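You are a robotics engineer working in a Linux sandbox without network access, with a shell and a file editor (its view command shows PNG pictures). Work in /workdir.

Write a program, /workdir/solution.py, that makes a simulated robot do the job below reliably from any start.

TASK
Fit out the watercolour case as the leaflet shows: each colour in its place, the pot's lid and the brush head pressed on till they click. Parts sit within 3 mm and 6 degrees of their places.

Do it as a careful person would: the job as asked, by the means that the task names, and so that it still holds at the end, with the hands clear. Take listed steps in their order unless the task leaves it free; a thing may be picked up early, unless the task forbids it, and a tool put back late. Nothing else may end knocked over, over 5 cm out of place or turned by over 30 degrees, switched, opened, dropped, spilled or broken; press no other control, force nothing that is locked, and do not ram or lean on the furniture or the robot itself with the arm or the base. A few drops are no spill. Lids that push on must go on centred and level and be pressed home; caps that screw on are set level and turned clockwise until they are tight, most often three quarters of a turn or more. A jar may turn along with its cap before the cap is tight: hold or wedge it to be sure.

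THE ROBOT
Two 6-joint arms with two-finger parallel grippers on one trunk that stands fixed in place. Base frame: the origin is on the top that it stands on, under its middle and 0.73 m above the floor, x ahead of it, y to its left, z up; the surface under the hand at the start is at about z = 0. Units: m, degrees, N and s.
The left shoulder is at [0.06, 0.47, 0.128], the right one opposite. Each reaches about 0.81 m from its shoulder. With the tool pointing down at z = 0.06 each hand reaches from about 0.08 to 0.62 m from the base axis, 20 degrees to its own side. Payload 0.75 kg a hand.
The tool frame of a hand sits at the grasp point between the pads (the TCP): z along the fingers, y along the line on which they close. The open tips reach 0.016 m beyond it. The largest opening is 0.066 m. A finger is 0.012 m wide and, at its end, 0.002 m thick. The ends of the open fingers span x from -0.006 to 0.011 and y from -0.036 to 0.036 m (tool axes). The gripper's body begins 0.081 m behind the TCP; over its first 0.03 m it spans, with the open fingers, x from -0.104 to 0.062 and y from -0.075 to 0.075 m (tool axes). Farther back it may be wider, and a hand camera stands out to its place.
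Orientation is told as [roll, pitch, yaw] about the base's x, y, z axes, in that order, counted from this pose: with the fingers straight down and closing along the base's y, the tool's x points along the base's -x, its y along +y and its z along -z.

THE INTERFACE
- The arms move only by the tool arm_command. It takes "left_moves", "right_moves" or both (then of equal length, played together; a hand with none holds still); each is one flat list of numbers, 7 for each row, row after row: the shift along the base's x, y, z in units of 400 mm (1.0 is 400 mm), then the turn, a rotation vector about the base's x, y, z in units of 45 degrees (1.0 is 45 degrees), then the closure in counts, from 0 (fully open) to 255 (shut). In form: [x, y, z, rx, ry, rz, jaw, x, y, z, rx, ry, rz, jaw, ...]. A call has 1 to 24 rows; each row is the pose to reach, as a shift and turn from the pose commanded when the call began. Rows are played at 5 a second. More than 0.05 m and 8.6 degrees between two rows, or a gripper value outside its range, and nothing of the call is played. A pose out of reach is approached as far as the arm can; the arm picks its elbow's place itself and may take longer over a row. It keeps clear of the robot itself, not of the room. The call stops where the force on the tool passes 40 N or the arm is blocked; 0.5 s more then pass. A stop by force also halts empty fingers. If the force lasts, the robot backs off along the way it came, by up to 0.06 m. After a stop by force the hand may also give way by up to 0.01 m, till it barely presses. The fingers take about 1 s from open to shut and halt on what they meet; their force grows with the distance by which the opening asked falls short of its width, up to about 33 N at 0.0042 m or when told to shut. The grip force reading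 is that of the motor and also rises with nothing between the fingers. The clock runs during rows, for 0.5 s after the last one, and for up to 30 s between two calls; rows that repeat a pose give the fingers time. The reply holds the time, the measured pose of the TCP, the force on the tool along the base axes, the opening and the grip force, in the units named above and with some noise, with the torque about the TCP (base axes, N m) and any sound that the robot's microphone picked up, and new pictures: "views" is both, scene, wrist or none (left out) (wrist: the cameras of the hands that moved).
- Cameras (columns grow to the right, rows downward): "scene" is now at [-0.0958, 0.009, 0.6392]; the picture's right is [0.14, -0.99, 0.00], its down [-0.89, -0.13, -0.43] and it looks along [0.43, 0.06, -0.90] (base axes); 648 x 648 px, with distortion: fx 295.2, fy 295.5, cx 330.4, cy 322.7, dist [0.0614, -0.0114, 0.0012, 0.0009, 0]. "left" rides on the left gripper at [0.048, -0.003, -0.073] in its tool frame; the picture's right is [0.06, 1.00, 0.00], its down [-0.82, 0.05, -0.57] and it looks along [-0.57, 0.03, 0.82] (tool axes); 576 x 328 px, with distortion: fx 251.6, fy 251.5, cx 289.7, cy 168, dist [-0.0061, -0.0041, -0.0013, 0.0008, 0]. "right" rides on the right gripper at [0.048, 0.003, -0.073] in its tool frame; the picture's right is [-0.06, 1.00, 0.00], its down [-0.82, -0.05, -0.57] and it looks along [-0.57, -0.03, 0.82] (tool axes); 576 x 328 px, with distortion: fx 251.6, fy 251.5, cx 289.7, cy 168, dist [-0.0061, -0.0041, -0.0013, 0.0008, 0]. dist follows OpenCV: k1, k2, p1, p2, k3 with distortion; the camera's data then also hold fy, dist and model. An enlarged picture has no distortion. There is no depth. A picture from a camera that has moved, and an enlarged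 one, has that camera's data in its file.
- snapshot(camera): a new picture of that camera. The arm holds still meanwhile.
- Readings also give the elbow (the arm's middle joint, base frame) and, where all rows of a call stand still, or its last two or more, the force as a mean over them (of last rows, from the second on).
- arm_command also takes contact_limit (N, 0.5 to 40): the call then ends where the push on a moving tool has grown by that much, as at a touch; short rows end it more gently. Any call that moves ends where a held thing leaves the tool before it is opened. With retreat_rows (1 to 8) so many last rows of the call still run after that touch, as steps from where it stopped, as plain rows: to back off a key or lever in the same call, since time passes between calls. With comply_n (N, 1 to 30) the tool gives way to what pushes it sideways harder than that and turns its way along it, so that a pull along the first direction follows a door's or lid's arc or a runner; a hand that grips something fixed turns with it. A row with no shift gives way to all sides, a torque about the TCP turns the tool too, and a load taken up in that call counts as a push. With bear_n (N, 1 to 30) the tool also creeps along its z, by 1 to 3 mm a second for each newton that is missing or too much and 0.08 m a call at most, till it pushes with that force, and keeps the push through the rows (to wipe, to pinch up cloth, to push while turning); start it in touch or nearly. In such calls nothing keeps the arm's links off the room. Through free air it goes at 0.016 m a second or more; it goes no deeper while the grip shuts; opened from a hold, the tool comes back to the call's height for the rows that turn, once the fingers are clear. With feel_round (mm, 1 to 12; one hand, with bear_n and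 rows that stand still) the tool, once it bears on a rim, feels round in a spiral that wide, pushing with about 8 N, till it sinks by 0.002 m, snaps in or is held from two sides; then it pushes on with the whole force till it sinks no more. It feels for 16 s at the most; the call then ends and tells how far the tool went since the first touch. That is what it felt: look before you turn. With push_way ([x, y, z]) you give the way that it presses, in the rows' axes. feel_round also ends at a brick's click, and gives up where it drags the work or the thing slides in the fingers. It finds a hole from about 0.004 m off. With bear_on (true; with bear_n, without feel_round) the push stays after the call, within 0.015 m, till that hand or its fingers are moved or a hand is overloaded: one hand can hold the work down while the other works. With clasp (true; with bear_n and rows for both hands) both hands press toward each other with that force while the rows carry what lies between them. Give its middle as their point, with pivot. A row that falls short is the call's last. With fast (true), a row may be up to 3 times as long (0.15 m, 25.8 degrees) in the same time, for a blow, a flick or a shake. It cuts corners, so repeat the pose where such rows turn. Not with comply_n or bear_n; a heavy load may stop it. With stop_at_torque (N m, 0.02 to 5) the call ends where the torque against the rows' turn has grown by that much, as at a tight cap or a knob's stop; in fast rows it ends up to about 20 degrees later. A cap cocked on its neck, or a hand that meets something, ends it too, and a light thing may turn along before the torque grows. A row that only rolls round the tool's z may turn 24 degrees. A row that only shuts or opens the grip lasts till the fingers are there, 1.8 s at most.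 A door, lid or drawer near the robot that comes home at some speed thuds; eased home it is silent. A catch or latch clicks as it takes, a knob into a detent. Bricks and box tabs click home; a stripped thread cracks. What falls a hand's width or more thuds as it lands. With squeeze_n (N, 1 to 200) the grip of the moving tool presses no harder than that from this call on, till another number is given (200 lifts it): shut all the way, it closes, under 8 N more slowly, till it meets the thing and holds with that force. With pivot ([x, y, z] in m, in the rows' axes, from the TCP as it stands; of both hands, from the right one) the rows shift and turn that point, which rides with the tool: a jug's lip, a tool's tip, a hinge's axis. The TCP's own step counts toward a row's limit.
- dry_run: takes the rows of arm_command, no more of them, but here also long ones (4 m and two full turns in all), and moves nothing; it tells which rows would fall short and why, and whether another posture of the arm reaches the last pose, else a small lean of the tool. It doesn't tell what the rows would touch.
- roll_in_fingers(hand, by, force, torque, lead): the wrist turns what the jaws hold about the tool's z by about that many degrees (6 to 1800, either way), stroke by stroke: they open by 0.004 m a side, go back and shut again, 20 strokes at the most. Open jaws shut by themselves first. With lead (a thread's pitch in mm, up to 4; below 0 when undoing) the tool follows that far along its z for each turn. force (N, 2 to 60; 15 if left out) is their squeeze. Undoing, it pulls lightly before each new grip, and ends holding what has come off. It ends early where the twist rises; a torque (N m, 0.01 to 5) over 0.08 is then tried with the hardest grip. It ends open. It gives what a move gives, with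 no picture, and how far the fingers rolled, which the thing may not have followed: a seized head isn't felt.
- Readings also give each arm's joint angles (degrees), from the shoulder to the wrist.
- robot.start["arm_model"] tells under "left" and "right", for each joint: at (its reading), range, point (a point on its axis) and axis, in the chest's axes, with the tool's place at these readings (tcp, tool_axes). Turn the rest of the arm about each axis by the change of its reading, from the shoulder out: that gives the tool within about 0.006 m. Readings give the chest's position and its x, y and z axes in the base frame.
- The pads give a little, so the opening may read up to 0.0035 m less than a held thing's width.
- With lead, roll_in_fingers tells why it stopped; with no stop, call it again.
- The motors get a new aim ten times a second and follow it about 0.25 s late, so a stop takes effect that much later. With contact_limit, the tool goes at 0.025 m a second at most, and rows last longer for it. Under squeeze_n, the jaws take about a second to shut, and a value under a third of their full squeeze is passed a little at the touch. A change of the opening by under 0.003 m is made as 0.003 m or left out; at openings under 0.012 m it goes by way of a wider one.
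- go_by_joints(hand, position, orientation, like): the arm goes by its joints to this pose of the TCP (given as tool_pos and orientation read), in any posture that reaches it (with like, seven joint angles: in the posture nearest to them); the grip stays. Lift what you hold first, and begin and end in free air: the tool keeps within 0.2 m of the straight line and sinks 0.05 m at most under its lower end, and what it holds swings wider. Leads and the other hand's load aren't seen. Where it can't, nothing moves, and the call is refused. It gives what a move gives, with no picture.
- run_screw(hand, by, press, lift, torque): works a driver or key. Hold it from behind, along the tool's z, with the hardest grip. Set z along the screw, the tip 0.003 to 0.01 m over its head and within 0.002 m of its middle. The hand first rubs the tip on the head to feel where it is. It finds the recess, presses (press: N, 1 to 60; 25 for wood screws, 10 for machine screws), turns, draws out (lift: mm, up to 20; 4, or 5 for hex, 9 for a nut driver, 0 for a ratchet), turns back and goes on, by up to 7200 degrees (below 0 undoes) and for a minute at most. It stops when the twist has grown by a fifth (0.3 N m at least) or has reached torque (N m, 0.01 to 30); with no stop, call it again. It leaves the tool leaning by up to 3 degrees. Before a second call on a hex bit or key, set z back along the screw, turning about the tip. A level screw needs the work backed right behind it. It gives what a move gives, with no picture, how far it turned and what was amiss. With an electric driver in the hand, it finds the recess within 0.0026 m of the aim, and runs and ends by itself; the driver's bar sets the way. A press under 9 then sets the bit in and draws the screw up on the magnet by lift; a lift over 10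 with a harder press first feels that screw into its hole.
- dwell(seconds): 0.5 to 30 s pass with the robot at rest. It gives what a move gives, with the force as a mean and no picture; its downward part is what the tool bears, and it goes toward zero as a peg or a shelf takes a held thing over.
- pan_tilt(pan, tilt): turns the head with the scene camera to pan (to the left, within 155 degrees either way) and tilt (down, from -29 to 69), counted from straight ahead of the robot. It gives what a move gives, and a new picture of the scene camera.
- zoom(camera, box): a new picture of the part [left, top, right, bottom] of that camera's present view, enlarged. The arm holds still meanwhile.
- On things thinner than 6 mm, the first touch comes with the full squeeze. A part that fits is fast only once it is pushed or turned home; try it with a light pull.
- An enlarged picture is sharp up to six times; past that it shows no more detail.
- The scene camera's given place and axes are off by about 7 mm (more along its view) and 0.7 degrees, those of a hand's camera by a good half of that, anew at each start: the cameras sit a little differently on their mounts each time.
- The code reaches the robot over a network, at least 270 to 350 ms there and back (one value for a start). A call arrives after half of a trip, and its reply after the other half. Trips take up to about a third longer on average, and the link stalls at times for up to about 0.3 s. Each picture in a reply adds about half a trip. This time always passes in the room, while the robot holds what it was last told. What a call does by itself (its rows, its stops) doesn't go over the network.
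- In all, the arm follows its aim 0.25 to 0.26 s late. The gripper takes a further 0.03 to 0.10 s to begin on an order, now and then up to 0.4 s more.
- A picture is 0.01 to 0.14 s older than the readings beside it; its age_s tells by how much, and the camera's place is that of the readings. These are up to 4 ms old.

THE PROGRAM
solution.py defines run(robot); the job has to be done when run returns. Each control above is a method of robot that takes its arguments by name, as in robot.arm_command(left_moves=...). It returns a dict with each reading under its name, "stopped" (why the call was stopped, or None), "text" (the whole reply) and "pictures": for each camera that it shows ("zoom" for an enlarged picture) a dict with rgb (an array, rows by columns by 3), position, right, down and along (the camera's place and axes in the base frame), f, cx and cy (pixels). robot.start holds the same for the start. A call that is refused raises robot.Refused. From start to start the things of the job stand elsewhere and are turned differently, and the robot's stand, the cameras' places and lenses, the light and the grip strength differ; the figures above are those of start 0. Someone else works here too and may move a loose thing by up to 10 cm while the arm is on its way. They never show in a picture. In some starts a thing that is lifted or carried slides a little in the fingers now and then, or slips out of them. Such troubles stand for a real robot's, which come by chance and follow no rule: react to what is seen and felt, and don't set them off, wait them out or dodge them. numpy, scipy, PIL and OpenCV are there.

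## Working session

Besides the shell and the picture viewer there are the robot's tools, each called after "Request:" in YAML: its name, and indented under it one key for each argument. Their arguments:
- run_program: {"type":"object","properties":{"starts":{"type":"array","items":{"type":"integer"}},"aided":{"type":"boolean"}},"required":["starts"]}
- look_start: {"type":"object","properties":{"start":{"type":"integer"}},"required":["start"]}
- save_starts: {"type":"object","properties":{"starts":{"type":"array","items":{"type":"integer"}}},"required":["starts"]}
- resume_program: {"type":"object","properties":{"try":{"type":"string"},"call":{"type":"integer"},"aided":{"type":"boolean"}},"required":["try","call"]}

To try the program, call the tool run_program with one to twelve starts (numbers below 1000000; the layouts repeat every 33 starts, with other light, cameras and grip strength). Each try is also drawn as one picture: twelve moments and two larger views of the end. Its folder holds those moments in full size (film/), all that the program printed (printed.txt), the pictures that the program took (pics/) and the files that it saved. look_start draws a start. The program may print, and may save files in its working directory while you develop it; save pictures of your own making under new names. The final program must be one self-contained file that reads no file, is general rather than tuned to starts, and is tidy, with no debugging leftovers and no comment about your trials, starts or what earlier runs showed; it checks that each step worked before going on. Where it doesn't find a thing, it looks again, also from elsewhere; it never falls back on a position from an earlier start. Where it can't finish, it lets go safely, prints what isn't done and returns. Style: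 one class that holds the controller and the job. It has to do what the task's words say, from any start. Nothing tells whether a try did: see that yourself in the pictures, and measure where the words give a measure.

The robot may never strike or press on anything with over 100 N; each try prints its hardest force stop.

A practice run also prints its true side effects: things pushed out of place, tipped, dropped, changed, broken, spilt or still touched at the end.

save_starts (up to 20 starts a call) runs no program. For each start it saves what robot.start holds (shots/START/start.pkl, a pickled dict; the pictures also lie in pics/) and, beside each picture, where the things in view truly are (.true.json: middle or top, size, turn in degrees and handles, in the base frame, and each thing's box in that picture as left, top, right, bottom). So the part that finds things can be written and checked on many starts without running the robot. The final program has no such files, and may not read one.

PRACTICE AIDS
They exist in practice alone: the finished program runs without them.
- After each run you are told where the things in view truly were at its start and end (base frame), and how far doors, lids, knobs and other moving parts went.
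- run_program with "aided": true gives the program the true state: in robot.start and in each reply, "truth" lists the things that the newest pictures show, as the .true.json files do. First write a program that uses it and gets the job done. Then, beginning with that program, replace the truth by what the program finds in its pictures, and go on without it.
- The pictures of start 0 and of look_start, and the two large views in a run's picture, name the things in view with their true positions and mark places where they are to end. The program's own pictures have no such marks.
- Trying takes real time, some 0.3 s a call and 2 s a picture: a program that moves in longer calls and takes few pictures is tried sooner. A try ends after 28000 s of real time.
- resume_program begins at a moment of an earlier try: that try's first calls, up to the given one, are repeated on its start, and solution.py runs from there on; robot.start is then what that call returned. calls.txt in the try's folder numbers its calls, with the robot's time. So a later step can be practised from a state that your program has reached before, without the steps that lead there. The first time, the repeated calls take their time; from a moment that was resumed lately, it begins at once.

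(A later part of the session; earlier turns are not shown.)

```bash
cd /workdir; cat src/a_geom.py src/b_shapes.py
```

```text
"""Fits out the watercolour case with two arms, a scene camera and two hand cameras.

Every part has an edge model that is searched for and fitted in enlarged pictures. Cameras and
arms are calibrated on the case. A part is measured just before it is gripped, again in the hand
together with its place, and once more after it is let go. Lengths are in mm, angles in radians.
"""
from types import SimpleNamespace

import cv2
import numpy as np
from numpy.lib.stride_tricks import sliding_window_view
from scipy.optimize import least_squares, linear_sum_assignment
from scipy.spatial.transform import Rotation

DEG = np.pi / 180
X, Y, Z = np.eye(3)


# ---------------------------------------------------------------- rigid motions

def unit(v):
    return v / (np.linalg.norm(v, axis=-1, keepdims=True) + 1e-12)


def rigid(rotation=np.eye(3), place=np.zeros(3)):
    """Poses (4 x 4) from rotation matrices and places; leading axes broadcast."""
    lead = np.broadcast_shapes(np.shape(rotation)[:-2], np.shape(place)[:-1])
    pose = np.zeros(lead + (4, 4))
    pose[..., :3, :3], pose[..., :3, 3], pose[..., 3, 3] = rotation, place, 1
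    return pose


def shift(place):
    return rigid(place=place)


def turn(axis, angle=1.0):
    """Poses turned by the rotation vectors axis * angle."""
    vector = np.asarray(axis, float) * np.asarray(angle, float)[..., None]
    matrices = Rotation.from_rotvec(vector.reshape(-1, 3)).as_matrix()
    return rigid(matrices.reshape(vector.shape + (3,)))


def inverse(pose):
    back = np.swapaxes(pose[..., :3, :3], -1, -2)
    return rigid(back, -(back @ pose[..., :3, 3:])[..., 0])


def spin(pose, vectors):
    return vectors @ np.swapaxes(pose[..., :3, :3], -1, -2)


def carry(pose, points):
    return spin(pose, points) + pose[..., None, :3, 3]


def nudged(pose, step):
    """The pose shifted by step[:3] and turned about its own origin by step[3:], in outer axes."""
    return rigid(turn(step[3:])[:3, :3] @ pose[:3, :3], pose[:3, 3] + step[:3])


def gap(pose, base):
    """The step that nudges base into pose."""
    rotation = Rotation.from_matrix(pose[:3, :3] @ base[:3, :3].T)
    return np.r_[pose[:3, 3] - base[:3, 3], rotation.as_rotvec()]


def apart(pose, other):
    return np.linalg.norm((pose - other)[:3, 3])


def angle_between(a, b):
    return np.arccos(np.clip((unit(a) * unit(b)).sum(-1), -1, 1))


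def lies_flat(pose):
    """Whether one of the pose's axes is upright."""
    return np.abs(pose[..., 2, :3]).max(-1) > np.cos(2 * DEG)


def levelled(pose, axis=None):
    """The pose turned the shortest way till one of its axes, by default the nearest, is upright."""
    if axis is None:
        nearest = np.abs(pose[2, :3]).argmax()
        axis = np.eye(3)[nearest] * np.sign(pose[2, nearest])
    up = spin(pose, axis)
    return nudged(pose, np.r_[0, 0, 0, unit(np.cross(up, Z) + 1e-9 * X) * angle_between(up, Z)])


def all_pairs(first, second):
    """Every pose of first followed by every pose of second."""
    return (first.reshape(-1, 1, 4, 4) @ second.reshape(1, -1, 4, 4)).reshape(-1, 4, 4)


def grid(*axes):
    return np.stack(np.meshgrid(*axes, indexing="ij"), -1).reshape(-1, len(axes)).astype(float)


# ---------------------------------------------------------------- arm kinematics

def arm_links(model, chest):
    """Link sizes from the robot's arm model, for joints that turn about z, y, y, z, y, z."""
    shoulder, elbow, wrist = 1000 * np.array(model["point"])[[1, 3, 5]]
    upper, fore, hand = elbow - shoulder, wrist - elbow, 1000 * np.array(model["tcp"]) - wrist
    lean = np.arcsin(unit(upper) @ np.cross(model["axis"][1], Z)) - DEG * model["at"][1]
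    return SimpleNamespace(shoulder=1000 * np.array(chest) + shoulder, upper=np.linalg.norm(upper),
                           upper_lean=lean, fore=np.linalg.norm(fore), hand=np.linalg.norm(hand))


def forward(links, q):
    """Tool poses for joint angles q (..., 6)."""
    q = np.moveaxis(np.asarray(q, float), -1, 0)
    waist = turn(Z, q[0])
    upper, fore = waist @ turn(Y, q[1] + links.upper_lean), waist @ turn(Y, q[1] + q[2])
    tool = fore @ turn(Z, q[3]) @ turn(Y, q[4]) @ turn(Z, q[5])
    tool[..., :3, 3] = (links.shoulder + links.upper * upper[..., :3, 2]
                        + links.fore * fore[..., :3, 2] + links.hand * tool[..., :3, 2])
    return tool


def backward(links, tool):
    """Joint angles with the elbow up and the wrist bent down; out of reach the arm is straight."""
    x, y, z = np.moveaxis(tool[..., :3, 3] - links.hand * tool[..., :3, 2] - links.shoulder, -1, 0)
    waist, out = np.arctan2(y, x), np.hypot(x, y)
    span, slope = np.hypot(out, z), np.arctan2(out, z)
    a, b = links.upper, links.fore
    upper = slope - np.arccos(np.clip((a * a + span ** 2 - b * b) / (2 * a * span), -1, 1))
    fore = slope + np.arccos(np.clip((b * b + span ** 2 - a * a) / (2 * b * span), -1, 1))
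    w = turn(Y, -fore) @ turn(Z, -waist) @ tool
    shoulder = upper - links.upper_lean
    return np.stack([waist, shoulder, fore - shoulder, np.arctan2(w[..., 1, 2], w[..., 0, 2]),
                     np.arccos(np.clip(w[..., 2, 2], -1, 1)),
                     np.arctan2(w[..., 2, 1], -w[..., 2, 0])], -1)


def lead(q, heading):
    """How far the aims must lie ahead of the soft joints: for weight, and for friction."""
    upper, fore = np.sin(q[1]), np.sin(q[1] + q[2])
    sag = np.array([0, 1.05 * upper + 0.78 * fore, 0.6 * fore, 0, 0, 0])
    friction = np.array([0.27, 0.27 + 0.36 * abs(sag[1]), 0.42, 0.11, 0.11, 0.33])
    return DEG * (friction * heading - sag)


def thrifty_step(slopes, error):
    """A joint step against a weighted error; as every move scatters, it moves few joints."""
    slopes[:3, 5] = 0
    choices = slopes * grid(*[(0, 1)] * 6)[1:, None]
    steps = np.linalg.pinv(choices, 1e-9) @ error
    scatter = choices * DEG * np.array([0.09, 0.12, 0.16, 0.08, 0.1, 0.12])
    return steps[np.argmin(((steps @ slopes.T - error) ** 2).sum(1) + (scatter ** 2).sum((1, 2)))]


# ---------------------------------------------------------------- edge models
# A row of an edge table: point, direction, the normals of the two faces that meet there, radius
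# of rounding, side and slope (for the outline of a round wall), weight, and polarity (1 where
# the inside of a loop is known to be darker).

def edge_rows(points, direction, faces, radius=0, side=0, slope=0, weight=1, polarity=0):
    vectors = [np.broadcast_to(v, points.shape) for v in (points, direction, *faces)]
    numbers = [np.broadcast_to(n, len(points)) for n in (radius, side, slope, weight, polarity)]
    return np.column_stack(vectors + numbers).astype(float)


def meeting_faces(kind, out):
    return {"flat": (Z, Z), "top": (Z, out), "foot": (-Z, out), "floor": (-out, -out)}[kind]


def line(a, b, count, faces=(Z, Z), **traits):
    a, b = np.array(a, float), np.array(b, float)
    along = (np.arange(count) + 0.9) / (count + 0.8)
    return edge_rows(a + along[:, None] * (b - a), unit(b - a), faces, **traits)


def frame(centre, size, counts, kind="flat", **traits):
    """A level rectangle, run through anticlockwise."""
    corners = centre + np.array([[-1, -1, 0], [1, -1, 0], [1, 1, 0], [-1, 1, 0]]) * [*size, 0] / 2
    return np.vstack([line(corners[i], corners[(i + 1) % 4], counts[i % 2],
                           meeting_faces(kind, out), **traits)
                      for i, out in enumerate((-Y, X, Y, -X))])


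def ring(centre, diameter, count, kind="flat", **traits):
    out = turn(Z, (np.arange(count) + 0.5) * 2 * np.pi / count)[:, :3, 0]
    return edge_rows(centre + out * diameter / 2, np.cross(Z, out), meeting_faces(kind, out),
                     **traits)


def cuboid(size, counts, radius=0, foot=0):
    """The edges of a box, rounded by radius; at the foot, shade hides that much more of it."""
    x, y, z = np.array(size) - 2 * radius
    uprights = [line((a * x / 2, b * y / 2, radius), (a * x / 2, b * y / 2, radius + z), counts[2],
                     (a * X, b * Y), radius=radius) for a in (1, -1) for b in (1, -1)]
    return np.vstack([frame((radius + z) * Z, (x, y), counts, "top", radius=radius),
                      frame((radius + foot) * Z, (x, y), counts, "foot", radius=radius), *uprights])


def wall(profile, count):
    """Both outlines of a round wall with this profile of (height, diameter) pairs."""
    rows, along = [], (np.arange(count) + 0.7) / (count + 0.4)
    for (z0, d0), (z1, d1) in zip(profile, profile[1:]):
        rows += [edge_rows(np.outer(z0 + along * (z1 - z0), Z), Z, (Z, Z), side=side,
                           radius=(d0 + along * (d1 - d0)) / 2, slope=(d1 - d0) / (z1 - z0) / 2)
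                 for side in (1, -1)]
    return np.vstack(rows)


def pocket(centre, size, depth, counts):
    """Rim and floor of a rectangular hollow or, if size is one number, of a round one."""
    loop = ring if np.isscalar(size) else frame
    return np.vstack([loop(np.array(centre, float), size, counts),
                      loop(centre - depth * Z, size, counts, "floor", weight=0.7)])


def outline(edges, eye):
    """Points, directions and weights (0 if unseen) of the edges for eyes in the model's frame."""
    point, direction, face_a, face_b = (edges[:, i:i + 3] for i in (0, 3, 6, 9))
    radius, side, slope, weight = edges[:, 12:16].T
    sight = eye[..., None, :] - point
    ray = unit(sight)
    facing_a, facing_b = (ray * face_a).sum(-1), (ray * face_b).sum(-1)
    crease = np.minimum(facing_a, facing_b) > 0
    middle, grazing = unit(face_a + face_b), unit(np.cross(direction, ray))
    grazing *= np.sign((grazing * middle).sum(-1))[..., None]
    out = np.where(crease[..., None], middle, grazing)
    slant = np.where(crease, np.minimum(1, 3 * np.minimum(facing_a, facing_b)), 1)
    seen = (weight * slant * np.linalg.norm(np.cross(direction, ray), axis=-1)
            * (np.maximum(facing_a, facing_b) > 0) * np.where(crease & (radius > 0), 0.2, 1))
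    direction = np.broadcast_to(direction, out.shape).copy()
    k = side != 0
    if k.any():
        level = sight[..., k, :] * [1, 1, 0]
        cos = (slope[k] * sight[..., k, 2] + radius[k]) / (np.linalg.norm(level, axis=-1) + 1e-9)
        cos = np.clip(cos, -1, 1)[..., None]
        out[..., k, :] = unit(level) * cos + np.cross(Z, unit(level)) * side[k, None] * np.sqrt(1 - cos ** 2)
        direction[..., k, :] = Z + slope[k, None] * out[..., k, :]
        seen[..., k] = weight[k] * (np.abs(cos[..., 0]) < 0.9)
    return point + radius[:, None] * out, direction, seen


def patch(centre, u, v, colour):
    """A row of a skin table: a face's middle, its half sides, and its colour (white is 1)."""
    return np.r_[centre, u, v, np.broadcast_to(colour, 3)]


def box_skin(size, inset, colour, top_colour):
    half, rows = np.array(size) / 2, []
    for i, sign in grid(range(3), (1, -1)).astype(int):
        u, v = (np.eye(3)[(i + k) % 3] * (half - inset) for k in (1, 2))
        rows.append(patch(half[2] * Z + sign * np.eye(3)[i] * half, u, sign * v,
                          top_colour if i == 2 and sign > 0 else colour))
    return rows


def round_skin(low, high, diameter, colour):
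    return [patch((low + high) / 2 * Z + out * diameter / 2, np.cross(Z, out) * diameter / 16,
                  (high - low) / 2 * Z, colour)
            for out in turn(Z, np.arange(12) * np.pi / 6)[:, :3, 0]]


def shape(name, size, edges, skin=np.zeros((0, 12)), is_round=False, leans=((0, 1),), grip=0,
          sure=0.6, squeeze=200):
    """A model whose origin is the middle of its bounding box; its tables start from its foot.

    leans lists the ways it is looked for: (degrees off upright, number of directions). It is
    gripped on its axis, grip above its middle, and counts as found from a score of sure on.
    """
    edges, skin, half = np.vstack(edges), np.array(skin, float), np.array(size) / 2
    edges[:, 2] -= half[2]
    skin[:, 2] -= half[2]
    hull = grid(*[np.linspace(-1, 1, 3 + int(h / 4)) for h in half])
    hull = hull[np.abs(hull).max(1) == 1]
    if is_round:
        hull[:, :2] = unit(hull[:, :2]) * np.abs(hull[:, :2]).max(1, keepdims=True)
    return SimpleNamespace(name=name, half=half, edges=edges, skin=skin, hull=hull * half,
                           is_round=is_round, leans=leans, grip=grip, sure=sure, squeeze=squeeze)


def attitudes(model, cell):
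    """Turned poses to look for a model in, so close together that one fits within about a cell."""
    steps = int(np.pi * np.linalg.norm(model.half[:2 + model.is_round]) / cell / 1.9) + 1
    poses = []
    for degrees, count in model.leans:
        leaning = turn(turn(Z, np.arange(count) * np.pi / count)[:, :3, 0], DEG * degrees)
        yaws = 2 * steps if 0 < degrees < 180 else 1 if model.is_round else steps
        poses.append(all_pairs(turn(Z, np.arange(yaws) * np.pi / steps), leaning))
    return np.concatenate(poses)


PAINTS = {"yellow": (0.95, 0.80, 0.12), "orange": (0.94, 0.45, 0.14), "red": (0.81, 0.21, 0.19),
          "pink": (0.92, 0.46, 0.65), "purple": (0.41, 0.24, 0.59), "blue": (0.17, 0.29, 0.70),
          "teal": (0.14, 0.60, 0.60), "green": (0.23, 0.55, 0.20), "beige": (0.85, 0.71, 0.52),
          "brown": (0.41, 0.25, 0.17), "grey": (0.55, 0.57, 0.60), "black": (0.18, 0.19, 0.19)}
ANY_PAINT, WOOD, SLATE = -1, np.array([0.55, 0.39, 0.295]), np.array([0.41, 0.47, 0.49])
CELL_PITCH, CELL_DEPTH = 26.0, 4.5

BOARD = shape("board", (320, 820, 12), [frame(12 * Z, (320, 820), (10, 24))])
LEAFLET = shape("leaflet", (305, 424, 100), [
    frame(100 * Z, (305, 424), (14, 20)), frame((-100.7, -128.7, 100), (69, 100), (12, 16))])
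CASE = shape("case", (189.8, 271.5, 22), [
    cuboid((189.8, 271.5, 22), (20, 28, 1)),
    pocket((60.8, 38.2, 22), (40, 168.6), 4.2, (6, 22)),
    pocket((0.7, 38.2, 22), (40, 168.6), 4.2, (6, 22)),
    pocket((-57.7, 88.5, 22), 51.6, 6.2, 28),
    pocket((-57.8, 12.1, 22), (34.2, 52.3), 7, (6, 9)),
    pocket((52.7, -92.5, 22), 43.1, 11.5, 28),
    ring((-42.6, -92.6, 22), 12.6, 14),
    frame((-77.6, -85.6, 22), (14.3, 50.5), (3, 8))])
PAN = shape("pan", (20, 31, 14), [
    cuboid((20, 31, 13.4), (6, 9, 4), radius=1.2, foot=0.4),
    frame(13.8 * Z, (17.8, 28.7), (6, 9), polarity=1)],
    box_skin((20, 31, 14), 2.4, 1.08, ANY_PAINT),
    leans=((0, 1), (16, 4), (32, 6), (48, 6), (68, 4), (90, 2), (120, 2), (180, 1)), grip=0.5)
CARRIER = shape("carrier", (166, 38, 12), [
    cuboid((166, 38, 12), (28, 8, 2)),
    *[pocket(((i - 2.5) * CELL_PITCH, 0, 12), (21.6, 32.8), CELL_DEPTH, (3, 4)) for i in range(6)]],
    leans=((0, 1), (4.5, 2), (9, 4), (14, 4), (22, 1)), grip=0.5)
DISH = shape("dish", (50, 50, 18), [
    ring(18 * Z, 50, 32, "top"), pocket((0, 0, 18), 43.9, 14, 32), ring(0 * Z, 50, 32, "foot"),
    wall([(0, 50), (18, 50)], 3)],
    [patch(4 * Z, 8 * X, 8 * Y, 0.95), *round_skin(3, 15, 50, 1)],
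    True, ((0, 1), (12, 1), (24, 1), (36, 1)))
BLOCK = shape("block", (50, 32, 22), [cuboid((50, 32, 22), (12, 8, 5), radius=3.1)],
              box_skin((50, 32, 22), 4, (0.6, 0.8, 0.92), (0.5, 0.75, 0.92)),
              leans=((0, 1), (14, 4), (28, 6), (42, 4), (90, 2)), sure=0.48, squeeze=4)
POT = shape("pot", (42, 42, 47.5), [
    ring(47.5 * Z, 35, 28, "top"), ring(47.5 * Z, 31, 28, polarity=1),
    ring(2 * Z, 38, 28, "foot", radius=2), wall([(3, 42), (33, 42)], 8)],
    round_skin(5, 30, 42, 1),
    True, ((0, 1), (10, 1), (20, 1), (30, 1), (40, 1), (75, 1), (90, 1), (105, 1)))
LID = shape("lid", (41, 41, 12), [
    ring(11 * Z, 39, 36, "top", radius=1), ring(0 * Z, 41, 36, "foot"),
    wall([(0, 41), (11, 41)], 3)],
    [patch(12 * Z, 12.5 * X, 12.5 * Y, (0.37, 0.53, 0.86))],
    True, ((0, 1), (14, 1), (28, 1), (42, 1)), grip=-2, sure=0.5)
HANDLE = shape("handle", (12, 12, 81), [
    wall([(0, 12), (70, 12)], 16), ring(70 * Z, 12, 14, "top"), ring(0 * Z, 12, 12, "foot"),
    wall([(71, 6), (80, 6)], 3), ring(81 * Z, 3.8, 6, "top")],
    round_skin(18, 66, 11, (0.75, 0.56, 0.12)),
    True, ((0, 1), (5, 1), (72, 1), (90, 1), (108, 1)), grip=3, sure=0.45)
HEAD = shape("head", (12, 12, 57.6), [
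    wall([(0, 12), (17.6, 12), (32.7, 7.7)], 5), ring(0 * Z, 12, 24, "foot"),
    ring(32.5 * Z, 7.8, 12, "foot"),
    wall([(32.7, 7.7), (38.7, 8.4), (44.7, 7), (50.7, 4.4), (57.6, 0.6)], 2)],
    [*round_skin(3, 24, 10, 0.2), *round_skin(36, 48, 6, (0.66, 0.47, 0.35))],
    True, ((0, 1), (90, 1)), grip=-21)
STAND = shape("stand", (40, 40, 15.5), [cuboid((40, 40, 15.5), (8, 8, 2)), ring(15.5 * Z, 14, 12)],
              [patch(15.5 * Z + 14 * out, 3 * out, 17 * np.cross(Z, out), (0.88, 0.75, 0.55))
               for out in (X, Y, -X, -Y)], sure=0.42)

PARTS = STAND, HEAD, HANDLE, POT, LID, DISH, BLOCK, CARRIER, PAN


def places_in(case):
    """The places, each with its step in the leaflet.

    A part sinks by depth into the seat on its base, where it has some play.
    """
    def place(step, name, model, base, x, y, depth, play, yaw=0, snaps=False, paint=None):
        top = (base.shape.half[2] + model.half[2] - depth) * Z
        return SimpleNamespace(step=step, name=name, shape=model, base=base, depth=depth, play=play,
                               snaps=snaps, paint=paint, thing=None, clicked=False, tries=0,
                               seat=shift(top + [x, y, 0]) @ turn(Z, DEG * yaw))

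    root = SimpleNamespace(shape=CASE, thing=case)
    carriers = [place(2, row + " carrier", CARRIER, root, x, 38.2, 4.2, 1.1, 90)
                for row, x in (("far", 60.8), ("near", 0.7))]
    pans = [place(3 + i // 6, name + " pan", PAN, carriers[i // 6], (2.5 - i % 6) * CELL_PITCH, 0,
                  CELL_DEPTH, 0.8, paint=i) for i, name in enumerate(PAINTS)]
    dish = place(5, "dish", DISH, root, -57.7, 88.5, 6.2, 0.8)
    block = place(5, "block", BLOCK, root, -57.8, 12.1, 6.5, 1.1, 90)
    pot = place(6, "pot", POT, root, 52.7, -92.5, 11.5, 0.55)
    lid = place(7, "lid", LID, pot, 0, 0, 8.4, 0.6, snaps=True)
    handle = place(8, "brush handle", HANDLE, root, -42.6, -92.6, 16.4, 0.3)
    head = place(9, "brush head", HEAD, handle, 0, 0, 11, 0.4, snaps=True)
    return [*carriers, *pans, dish, block, pot, lid, handle, head]
```

```bash
cd /workdir; cat src/c_vision.py src/d_gripper.py
```

```text
# ---------------------------------------------------------------- pictures

def camera_pose(picture):
    axes = np.column_stack([picture["right"], picture["down"], picture["along"]])
    return rigid(Rotation.from_matrix(axes).as_matrix(), 1000 * np.array(picture["position"]))


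def make_view(picture, pose):
    rgb = np.asarray(picture["rgb"], np.float32)
    return SimpleNamespace(rgb=rgb, smooth=cv2.GaussianBlur(rgb, (0, 0), 0.7), pose=pose,
                           f=picture["f"], centre=np.array([picture["cx"], picture["cy"]]),
                           free=np.ones(rgb.shape[:2], np.uint8), white=None, shade=0)


def project(view, points):
    local = (points - view.pose[:3, 3]) @ view.pose[:3, :3]
    return view.f * local[..., :2] / np.maximum(local[..., 2:], 1) + view.centre


def sample(image, pixels):
    flat = pixels.reshape(-1, 2).astype(np.float32)
    padded = np.resize(flat, (len(flat) // 256 + 1, 256, 2))
    values = cv2.remap(image, padded, None, cv2.INTER_LINEAR, borderMode=cv2.BORDER_REPLICATE)
    return values.reshape(-1, 3)[:len(flat)].reshape(pixels.shape[:-1] + (3,))


def in_sight(view, pixels):
    height, width = view.free.shape
    column, row = np.moveaxis(np.clip(pixels, 0, [width - 1, height - 1]).astype(int), -1, 0)
    inside = (column > 2) & (row > 2) & (column < width - 3) & (row < height - 3)
    return inside & (view.free[row, column] > 0)


def covered(points, eye, things):
    """Which points lie in or behind any of these things."""
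    hidden = np.zeros(points.shape[:-1], bool)
    for thing in things:
        to_thing, half = inverse(thing.pose), thing.shape.half + [0.4, 0.4, -0.3]
        start = spin(to_thing, points) + to_thing[:3, 3]
        way = spin(to_thing, eye - points) + 1e-9
        ends = (-half - start) / way, (half - start) / way
        enter, leave = np.minimum(*ends).max(-1), np.maximum(*ends).min(-1)
        if thing.shape.is_round:
            nearest = -(start * way)[..., :2].sum(-1) / (way[..., :2] ** 2).sum(-1)
            closest = start + way * np.clip(nearest, np.maximum(enter, 0), leave)[..., None]
            leave = np.where(np.hypot(closest[..., 0], closest[..., 1]) < half[0], leave, -1)
        hidden |= np.maximum(enter, 0) < np.minimum(leave, 1)
    return hidden


def visible_edges(view, thing, others):
    """World points, pixels, picture normals, weights and polarities of the edges in sight."""
    eye = view.pose[:3, 3]
    points, directions, weights = outline(thing.shape.edges, (inverse(thing.pose) @ view.pose)[:3, 3])
    points, directions = carry(thing.pose, points), spin(thing.pose, directions)
    pixels = project(view, points)
    tangents = unit(project(view, points + 0.1 * directions) - pixels)
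    keep = (weights > 0) & in_sight(view, pixels)
    keep[keep] = ~covered(points[keep], eye, [other for other in others if other is not thing])
    normals = tangents[:, ::-1] * [-1, 1]
    return SimpleNamespace(points=points[keep], pixels=pixels[keep], normals=normals[keep],
                           weights=weights[keep], polarity=thing.shape.edges[keep, 16],
                           rows=keep, share=weights[keep].sum() / max(weights.sum(), 1e-9))


def seek_edges(view, edges, reach):
    """Offset along its normal (pixels) and strength of the picture's edge nearest to each point."""
    steps = np.arange(-reach - 2, reach + 3)
    normals = edges.normals[:, None, None]
    patch = (edges.pixels[:, None, None] + normals * steps[:, None, None]
             + normals[..., ::-1] * [1, -1] * np.array([-2, -0.7, 0.7, 2])[:, None])
    profile = sample(view.smooth, patch).mean(2)
    change = (profile[:, 2:] - profile[:, :-2]) / 2
    strength = np.sqrt((change ** 2).mean(2))
    before, here, after = strength[:, :-2], strength[:, 1:-1], strength[:, 2:]
    peak = (here >= before) & (here > after)
    merit = peak * here / (here + 3) * np.exp(-0.5 * (steps[2:-2] / (0.6 * reach)) ** 2)
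    merit *= np.where(change[:, 1:-1].sum(2) * edges.polarity[:, None] < 0, 0.3, 1)
    best = np.arange(len(merit)), merit.argmax(1)
    bend = np.minimum(before[best] - 2 * here[best] + after[best], -1e-6)
    offset = steps[2:-2][best[1]] + np.clip(0.5 * (before[best] - after[best]) / bend, -0.5, 0.5)
    return offset, here[best] * peak[best]


def pixels_per_mm(view, place):
    return view.f / max((place - view.pose[:3, 3]) @ view.pose[:3, 2], 1)


def leeway(lengths, degrees, axes=np.eye(4)):
    """Weights of a pose's prior, from the expected errors along and about the given axes."""
    spread = np.r_[np.broadcast_to(lengths, 3), DEG * np.broadcast_to(degrees, 3)]
    return np.kron(np.eye(2), axes[:3, :3].T) / spread[:, None]


def fit(view, priors, others=(), camera=None, reaches=(4, 3, 2, 2)):
    """Moves things, and the camera if it has a prior, till their edges lie on the picture's.

    priors is a list of (thing, leeway); a thing whose leeway is None stays. Each thing gets
    .match, the share of its visible edges that were found, and .share, the share in sight.
    Returns the summed weight of the edges found.
    """
    things = [thing for thing, _ in priors]
    loose = [(item, prior, item.pose) for item, prior in [*priors, (view, camera)]
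             if prior is not None]
    for reach in reaches:
        slopes, offsets, weights = [], [], []
        for thing in things:
            edges = visible_edges(view, thing, others)
            offset, strength = seek_edges(view, edges, reach)
            local = (edges.points - view.pose[:3, 3]) @ view.pose[:3, :3]
            pull = np.column_stack([edges.normals, -(edges.normals * local[:, :2]).sum(1) / local[:, 2]])
            pull = spin(view.pose, pull * view.f / local[:, 2:])
            slopes.append(np.hstack([
                np.hstack([pull, np.cross(edges.points - item.pose[:3, 3], pull)])
                * ((item is thing) - (item is view)) for item, _, _ in loose]))
            offsets.append(offset)
            weights.append(edges.weights * strength ** 2 / (strength ** 2 + 2))
        slopes, offsets, weights = np.vstack(slopes), np.hstack(offsets), np.hstack(weights)
        held = np.zeros((slopes.shape[1],) * 2)
        for i, (_, prior, _) in enumerate(loose):
            held[6 * i:6 * i + 6, 6 * i:6 * i + 6] = prior.T @ prior
        drift = np.hstack([gap(item.pose, start) for item, _, start in loose])
        step = np.zeros(len(drift))
        for scale in (0.5 * reach, 0.3 * reach, 0.2 * reach, 0.2 * reach):
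            robust = slopes.T * weights / (1 + ((offsets - slopes @ step) / scale) ** 2)
            step = np.linalg.solve(robust @ slopes + held, robust @ offsets - held @ drift)
        for i, (item, _, _) in enumerate(loose):
            item.pose = nudged(item.pose, step[6 * i:6 * i + 6])
    evidence = 0
    for thing in things:
        edges = visible_edges(view, thing, others)
        tolerance = 0.6 + 0.12 * pixels_per_mm(view, thing.pose[:3, 3])
        offset, strength = seek_edges(view, edges, 2)
        found = np.exp(-0.5 * (offset / tolerance) ** 2) * np.sqrt(strength ** 2 / (strength ** 2 + 9))
        dx, dy = (edges.pixels - project(view, thing.pose[:3, 3])).T
        sector = (np.arctan2(dy, dx) * 4 / np.pi + 4).astype(int)
        totals, hits = (np.bincount(sector, edges.weights * part) + 1e-9 for part in (1, found))
        all_round = np.exp(totals @ np.log(0.04 + 0.96 * hits / totals) / (totals.sum() + 1e-9))
        thing.match = all_round * totals.sum() / (totals.sum() + 0.06 * thing.shape.edges[:, 15].sum())
        thing.share = edges.share
        evidence += hits.sum()
    return evidence


def fit_best(view, item, starts, priors, others=(), camera=None):
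    """Fits with an item (a thing or the view) at each of several starts, and keeps the best."""
    items = [view] + [thing for thing, _ in priors]
    prior = next(prior for other, prior in [*priors, (view, camera)] if other is item)
    expected, poses, results = item.pose, [other.pose for other in items], []
    for start in starts:
        for other, pose in zip(items, poses):
            other.pose = start if other is item else pose
        evidence = fit(view, priors, others, camera, (5, 4, 3, 2, 2))
        surprise = np.log1p(np.sum((prior @ gap(item.pose, expected)) ** 2) / 4)
        results.append((evidence - 3 * surprise, [dict(vars(other)) for other in items]))
    for other, state in zip(items, max(results, key=lambda result: result[0])[1]):
        vars(other).update(state)


def colour_fit(view, model, poses, others=()):
    """How well (0 to 1) the picture has the model's colours at each pose."""
    eye, skin = view.pose[:3, 3], model.skin
    if not len(skin):
        return np.ones(len(poses))
    spots = skin[:, None, :3] + grid(*[np.linspace(-1, 1, 4)] * 2) @ skin[:, 3:9].reshape(-1, 2, 3)
    points = carry(poses, spots.reshape(-1, 3)).reshape(-1, *spots.shape)
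    normals = spin(poses, np.cross(skin[:, 3:6], skin[:, 6:9]))
    pixels = project(view, points)
    facing = (unit(eye - points) * unit(normals)[:, :, None]).sum(-1)
    weights = ((facing - 0.2).clip(0) * np.linalg.norm(normals, axis=-1, keepdims=True)
               * in_sight(view, pixels) * ~covered(points, eye, others))
    painted = skin[:, 9:] == ANY_PAINT
    paints = np.array(list(PAINTS.values()))[:len(PAINTS) if painted.any() else 1]
    colours = np.where(painted, paints[:, None], skin[:, 9:])[:, None, :, None]
    seen = sample(view.smooth, pixels) / view.white
    level = (seen * unit(colours)).sum(-1)
    hue_error = np.sqrt(((seen ** 2).sum(-1) - level ** 2).clip(0)) / (0.05 + 0.06 * level)
    upness, full = unit(normals)[..., 2:].clip(0), np.linalg.norm(colours, axis=-1)
    mean = (level * weights).sum(-1, keepdims=True) / (weights.sum(-1, keepdims=True) + 1e-9)
    mean = np.clip(mean, (0.25 + 0.45 * upness ** 2) * (1 - view.shade) * full, 1.4 * full)
    evenness = np.maximum(upness, painted[:, :1]) * (1 - 2 * view.shade)
    level_error = (level - mean) / (0.04 + mean * (0.3 - 0.22 * evenness))
    agreement = 1 / (1 + (hue_error ** 2 + level_error ** 2) ** 2 / 4)
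    shares = weights / (weights.sum((1, 2), keepdims=True) + 1e-3)
    telling = (5 * shares[:, painted[:, 0]].sum((1, 2)) + ~painted.any() + view.shade).clip(0, 1)
    return (0.78 + 0.22 * telling) * (agreement * shares).sum((2, 3)).max(0)


def paint_misfits(view, pan, others):
    """How much worse than the best each paint fits a pan: on its top (row 0) or its underside (row 1)."""
    eye, place = view.pose[:3, 3], pan.pose[:3, 3]
    facing = unit(eye - place) @ pan.pose[:3, 2]
    side = 1 if facing > 0 else -1
    points = carry(pan.pose, grid(np.linspace(-6, 6, 5), np.linspace(-11, 11, 7), [7 * side]))
    pixels, upness = project(view, points), max(side * pan.pose[2, 2], 0)
    shown = in_sight(view, pixels) & ~covered(points, eye, [o for o in others if o is not pan])
    if shown.sum() < 6 or abs(facing) < max(0.25, 0.5 / pixels_per_mm(view, place)):
        return np.zeros((2, len(PAINTS)))
    tint = np.median(sample(view.smooth, pixels[shown]), 0) / view.white + 1e-3
    sheens = np.array([0, 0.02 + 0.15 * view.shade])[:, None, None]
    paints = (0.55 + 0.5 * upness) * np.array([*PAINTS.values(), (1, 1, 1)]) + sheens
    hue_error = (tint / tint.sum() - paints / paints.sum(2, keepdims=True)) / 0.03
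    level_error = np.log(tint.sum() / paints.sum(2)) / (0.5 - 0.25 * upness + 0.3 * view.shade)
    *painted, bare = np.log1p((hue_error ** 2).sum(2) + level_error ** 2).min(0)
    return np.array([painted, [bare] * len(painted)])[::side] - min(*painted, bare)


def turn_over(pan):
    """Takes the other broad face of a pan for its top."""
    pan.pose, pan.paints = pan.pose @ turn(X, np.pi), pan.paints[::-1]


def edge_maps(view, plane, cells, cell):
    """Edge strength (0 to 1) in eight directions on a square grid of a plane, 2 * cells + 1 wide."""
    fine = max(1, round(cell * pixels_per_mm(view, plane[:3, 3]) / 1.2))
    pitch, width = cell / fine, 2 * cells * fine + 1
    on_plane = np.array([[pitch, 0, -cells * cell], [0, pitch, -cells * cell], [0, 0, 0], [0, 0, 1]])
    lens = np.array([[view.f, 0, view.centre[0]], [0, view.f, view.centre[1]], [0, 0, 1]])
    warp = lens @ (inverse(view.pose) @ plane @ on_plane)[:3]
    image, free = (cv2.warpPerspective(source, warp, (width, width),
                                       flags=cv2.INTER_LINEAR | cv2.WARP_INVERSE_MAP)
                   for source in (view.smooth, view.free))
    free = cv2.erode(free, np.ones((5, 5), np.uint8))
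    dx, dy = cv2.Sobel(image, -1, 1, 0, scale=1 / 8), cv2.Sobel(image, -1, 0, 1, scale=1 / 8)
    mean = np.full((1, 3), 1 / 3, np.float32)
    xx, xy, yy = (cv2.blur(cv2.transform(a, mean), (3, 3)) for a in (dx * dx, dx * dy, dy * dy))
    maps = []
    for angle in np.arange(8) * np.pi / 8:
        cos, sin = float(np.cos(angle)), float(np.sin(angle))
        along = np.maximum(xx * cos ** 2 + 2 * xy * cos * sin + yy * sin ** 2, 0)
        clear = np.maximum(np.sqrt(np.maximum(xx + yy - along, 0)) - 1.3 * np.sqrt(along), 0)
        strength = np.where(free > 0, clear / (clear + 1.5), np.float32(0.2))
        maps.append(cv2.GaussianBlur(strength, (0, 0), 0.45 * fine)[::fine, ::fine])
    return np.array(maps)


def search(view, edges, poses, plane, extent, cell, count=48):
    """Slides each pose within a plane, by up to extent either way, and scores its edges.

    Returns the best score at each shift, the number of the pose that has it, and the shifts.
    """
    points, directions, weights = outline(edges, (inverse(poses) @ view.pose)[:, :3, 3])
    points, directions = carry(poses, points), spin(poses, directions)
    total = np.cumsum(weights + 1e-9, axis=1)
    marks = (np.arange(count) + 0.5) / count * total[:, -1:]
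    chosen = np.arange(len(poses))[:, None], (total[:, None] < marks[..., None]).sum(2)
    source = (inverse(plane) @ view.pose)[:3, 3]
    spots = []
    for p in points[chosen], points[chosen] + 0.1 * directions[chosen]:
        ray = carry(inverse(plane), p) - source
        spots.append((source - ray * source[2] / ray[..., 2:])[..., :2] / cell)
    tangent = spots[1] - spots[0]
    sector = np.round(np.arctan2(tangent[..., 1], tangent[..., 0]) * 8 / np.pi).astype(int) % 8
    spot, slide = np.clip(np.round(spots[0]), -250, 250).astype(int), int(np.ceil(extent / cell))
    margin = np.abs(spot).max()
    maps = (1000 * edge_maps(view, plane, slide + margin, cell)).astype(np.uint16)
    span = 2 * slide + 1
    windows = sliding_window_view(maps, (span, span), axis=(1, 2))
    scores = np.array([windows[k, s[:, 1] + margin, s[:, 0] + margin].sum(0, dtype=np.uint16)
                       for k, s in zip(sector, spot)])
    steps = cell * np.arange(-slide, slide + 1)
    shifts = steps[None, :, None] * plane[:3, 0] + steps[:, None, None] * plane[:3, 1]
    evidence = total[:, -1] / (total[:, -1] + 0.06 * edges[:, 15].sum())
    return scores * (evidence / (900 * count)).astype(np.float32)[:, None, None], shifts


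def matches(view, thing, extent, turns=((0, 0, 0),), depths=(0,), others=(), count=1):
    """The best poses of a thing when moved across and along the line of sight, and by turns (degrees)."""
    edges = visible_edges(view, thing, others)
    if len(edges.points) < 8:
        return thing.pose[None]
    middle = edges.points.mean(0)
    ray = unit(middle - view.pose[:3, 3])
    across = unit(np.cross(view.pose[:3, 1], ray))
    plane = rigid(np.column_stack([across, np.cross(ray, across), ray]), middle)
    poses = all_pairs(shift(middle + np.outer(depths, ray)), turn(turns, DEG) @ shift(-middle) @ thing.pose)
    cell = max(1.2 / pixels_per_mm(view, middle), extent / 30)
    scores, shifts = search(view, thing.shape.edges[edges.rows], poses, plane, extent, cell, 64)
    best = scores.max(0)
    peaks = np.argwhere(best == cv2.dilate(best, np.ones((5, 5))))
    peaks = peaks[np.argsort(-best[tuple(peaks.T)])[:count]]
    return np.array([shift(shifts[i, j]) @ poses[scores[:, i, j].argmax()] for i, j in peaks])


def best_of(things):
    return max(things, key=lambda thing: thing.score)


def is_likely(thing):
    return thing.score > thing.shape.sure - 0.16


# ---------------------------------------------------------------- the gripper
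# The tool frame used here lies between the fingertips: z along the fingers, y across them.

TIPS = shift((4.4, 0, 16.1))
DOWN = np.diag([-1.0, 1, -1, 1])
FULL_OPENING = 66.0
TIME_LIMIT = 9000
STIFFNESS = 1000 * np.array([330, 330, 240, 60, 60, 60])
POSTURE = DEG * np.array([[-135, -95, 28, -125, 12, -166], [135, 62, 165, 125, 120, 166]])


def finger_corners(opening, depth):
    """Corners of both fingers' cross-sections this far behind the tips."""
    xs = -5 - 0.36 * min(depth, 55), 5 + 0.194 * depth
    ys = opening / 2 - 0.1 + 0.1 * depth, opening / 2 + 1.5 + 0.45 * min(depth, 65)
    return np.array([[[x, side * y, -depth] for x in xs for y in ys] for side in (1, -1)])


def finger_shape(opening):
    """The fingers' edges that the hand camera sees."""
    edges = []
    for tip, root in zip(finger_corners(opening, 0), finger_corners(opening, 28)):
        edges += [line(tip[0], tip[2], 6, (X, X))]
        edges += [line(tip[i], root[i], 12, (X, X)) for i in (0, 2, 3)]
    return shape("fingers", (0, 0, 0), edges)


def gripper_points(opening):
    """Points on the fingers, the camera and the body, each with the room it needs (4th column)."""
    sections = np.vstack([finger_corners(opening, depth)
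                          for depth in (0, 4, 8, 13, 19, 26, 35, 46, 60, 78)])
    points = np.vstack([
        sections.reshape(-1, 3), (sections[:, :2] + sections[:, 2:]).reshape(-1, 3) / 2,
        grid((30, 44, 58), (-22, 0, 22), [-87]),
        grid(np.linspace(-108, 58, 10), np.linspace(-75, 75, 9), [-97]),
        grid((-108, -25, 58), (-75, 0, 75), (-135, -180)), grid((-45, 45), (-45, 45), [-250])])
    return np.column_stack([points, np.minimum(-0.08 * points[:, 2], 12)])


def room_to_base(links, q):
    """About how much nearer the robot lets a hand come to its own arm's base."""
    spots = carry(forward(links, q) @ TIPS, np.array([[0, 34, -33], [0, -34, -33], [-13, 0, -150]]))
    base = links.shoulder * [1, 1, 0] + 20 * Z
    return (np.linalg.norm(spots - base, axis=-1) - [139, 139, 203]).min(-1)


def grasps(model):
    """Poses of the tool in a model's frame, with the width held and a cost for each.

    Tall things are best held with a lean that lets the hand camera see their side, flat things
    so that it looks down on them.
    """
    sides = [0] if model.is_round else np.flatnonzero(model.half < FULL_OPENING / 2 - 5)
    found, tallness = [], min(max(model.half[2] / model.half[0] - 0.5, 0) * 2, 4)
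    for side, way, angle, short in grid(sides, (1, -1), np.arange(0, 360, 7.5), (0, 2)):
        across = way * np.eye(3)[int(side)]
        towards = spin(turn(across, DEG * angle), -Z if side < 2 else X)
        axes = np.column_stack([np.cross(across, towards), across, towards])
        if way > 0 or not model.is_round:
            found.append((rigid(axes, model.grip * Z - short * towards), 2 * model.half[int(side)],
                          0.4 * short + 1.5 * (model is BLOCK and side == 0)
                          + tallness * np.clip(1 + axes[2, 0] / 0.37, 0, 1.5)
                          + (4 - tallness) * np.clip(-3 * axes[2, 0] - 1, 0, 1)))
    return SimpleNamespace(**dict(zip(("poses", "widths", "costs"), map(np.array, zip(*found)))))


def symmetries(model, step=15):
    return turn(Z, DEG * np.arange(0, 360, step if model.is_round else 180))


def nearest_twin(model, pose, like):
    """Of the poses in which a model looks the same as at pose, the one nearest to like."""
    twins = pose @ symmetries(model, 0.25)
    return twins[(twins * like)[:, :3, :3].sum((1, 2)).argmax()]


def cocked(place, seat):
    """Poses in which a thing stands on the floor of its seat with one side left on the rim."""
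    ways = turn(Z, np.arange(6) * np.pi / 3)[:, :3, 0]
    leans = np.minimum(place.depth / (2 * np.abs(ways) @ place.shape.half), 10 * DEG)
    return seat @ shift(1.5 * ways + min(place.depth / 2, 3.5) * Z) @ turn(np.cross(ways, Z), leans)


def solid(size, pose, is_round=False):
    """An obstacle."""
    return SimpleNamespace(shape=SimpleNamespace(half=np.array(size) / 2, is_round=is_round), pose=pose)


def clearance(poses, points, obstacles):
    """For each pose, the least room that its points have to spare (40 mm at the most)."""
    room = np.full(len(poses), 40.0)
    world = carry(poses, points[:, :3]).astype(np.float32)
    low, high = world.min(1) - 52, world.max(1) + 52
    for obstacle in obstacles:
        place, half = obstacle.pose[:3, 3], obstacle.shape.half
        extent = np.abs(obstacle.pose[:3, :3]) @ half
        near = ((low < place + extent) & (high > place - extent)).all(1)
        local = np.abs((world[near] - place) @ obstacle.pose[:3, :3])
        if obstacle.shape.is_round:
            local, half = np.dstack([np.hypot(local[..., 0], local[..., 1]), local[..., 2]]), half[1:]
        beyond = local - half
        distance = np.sqrt((beyond.clip(0) ** 2).sum(2)) + np.minimum(beyond.max(2), 0)
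        room[near] = np.minimum(room[near], (distance - points[:, 3]).min(1, initial=40))
    return room
```

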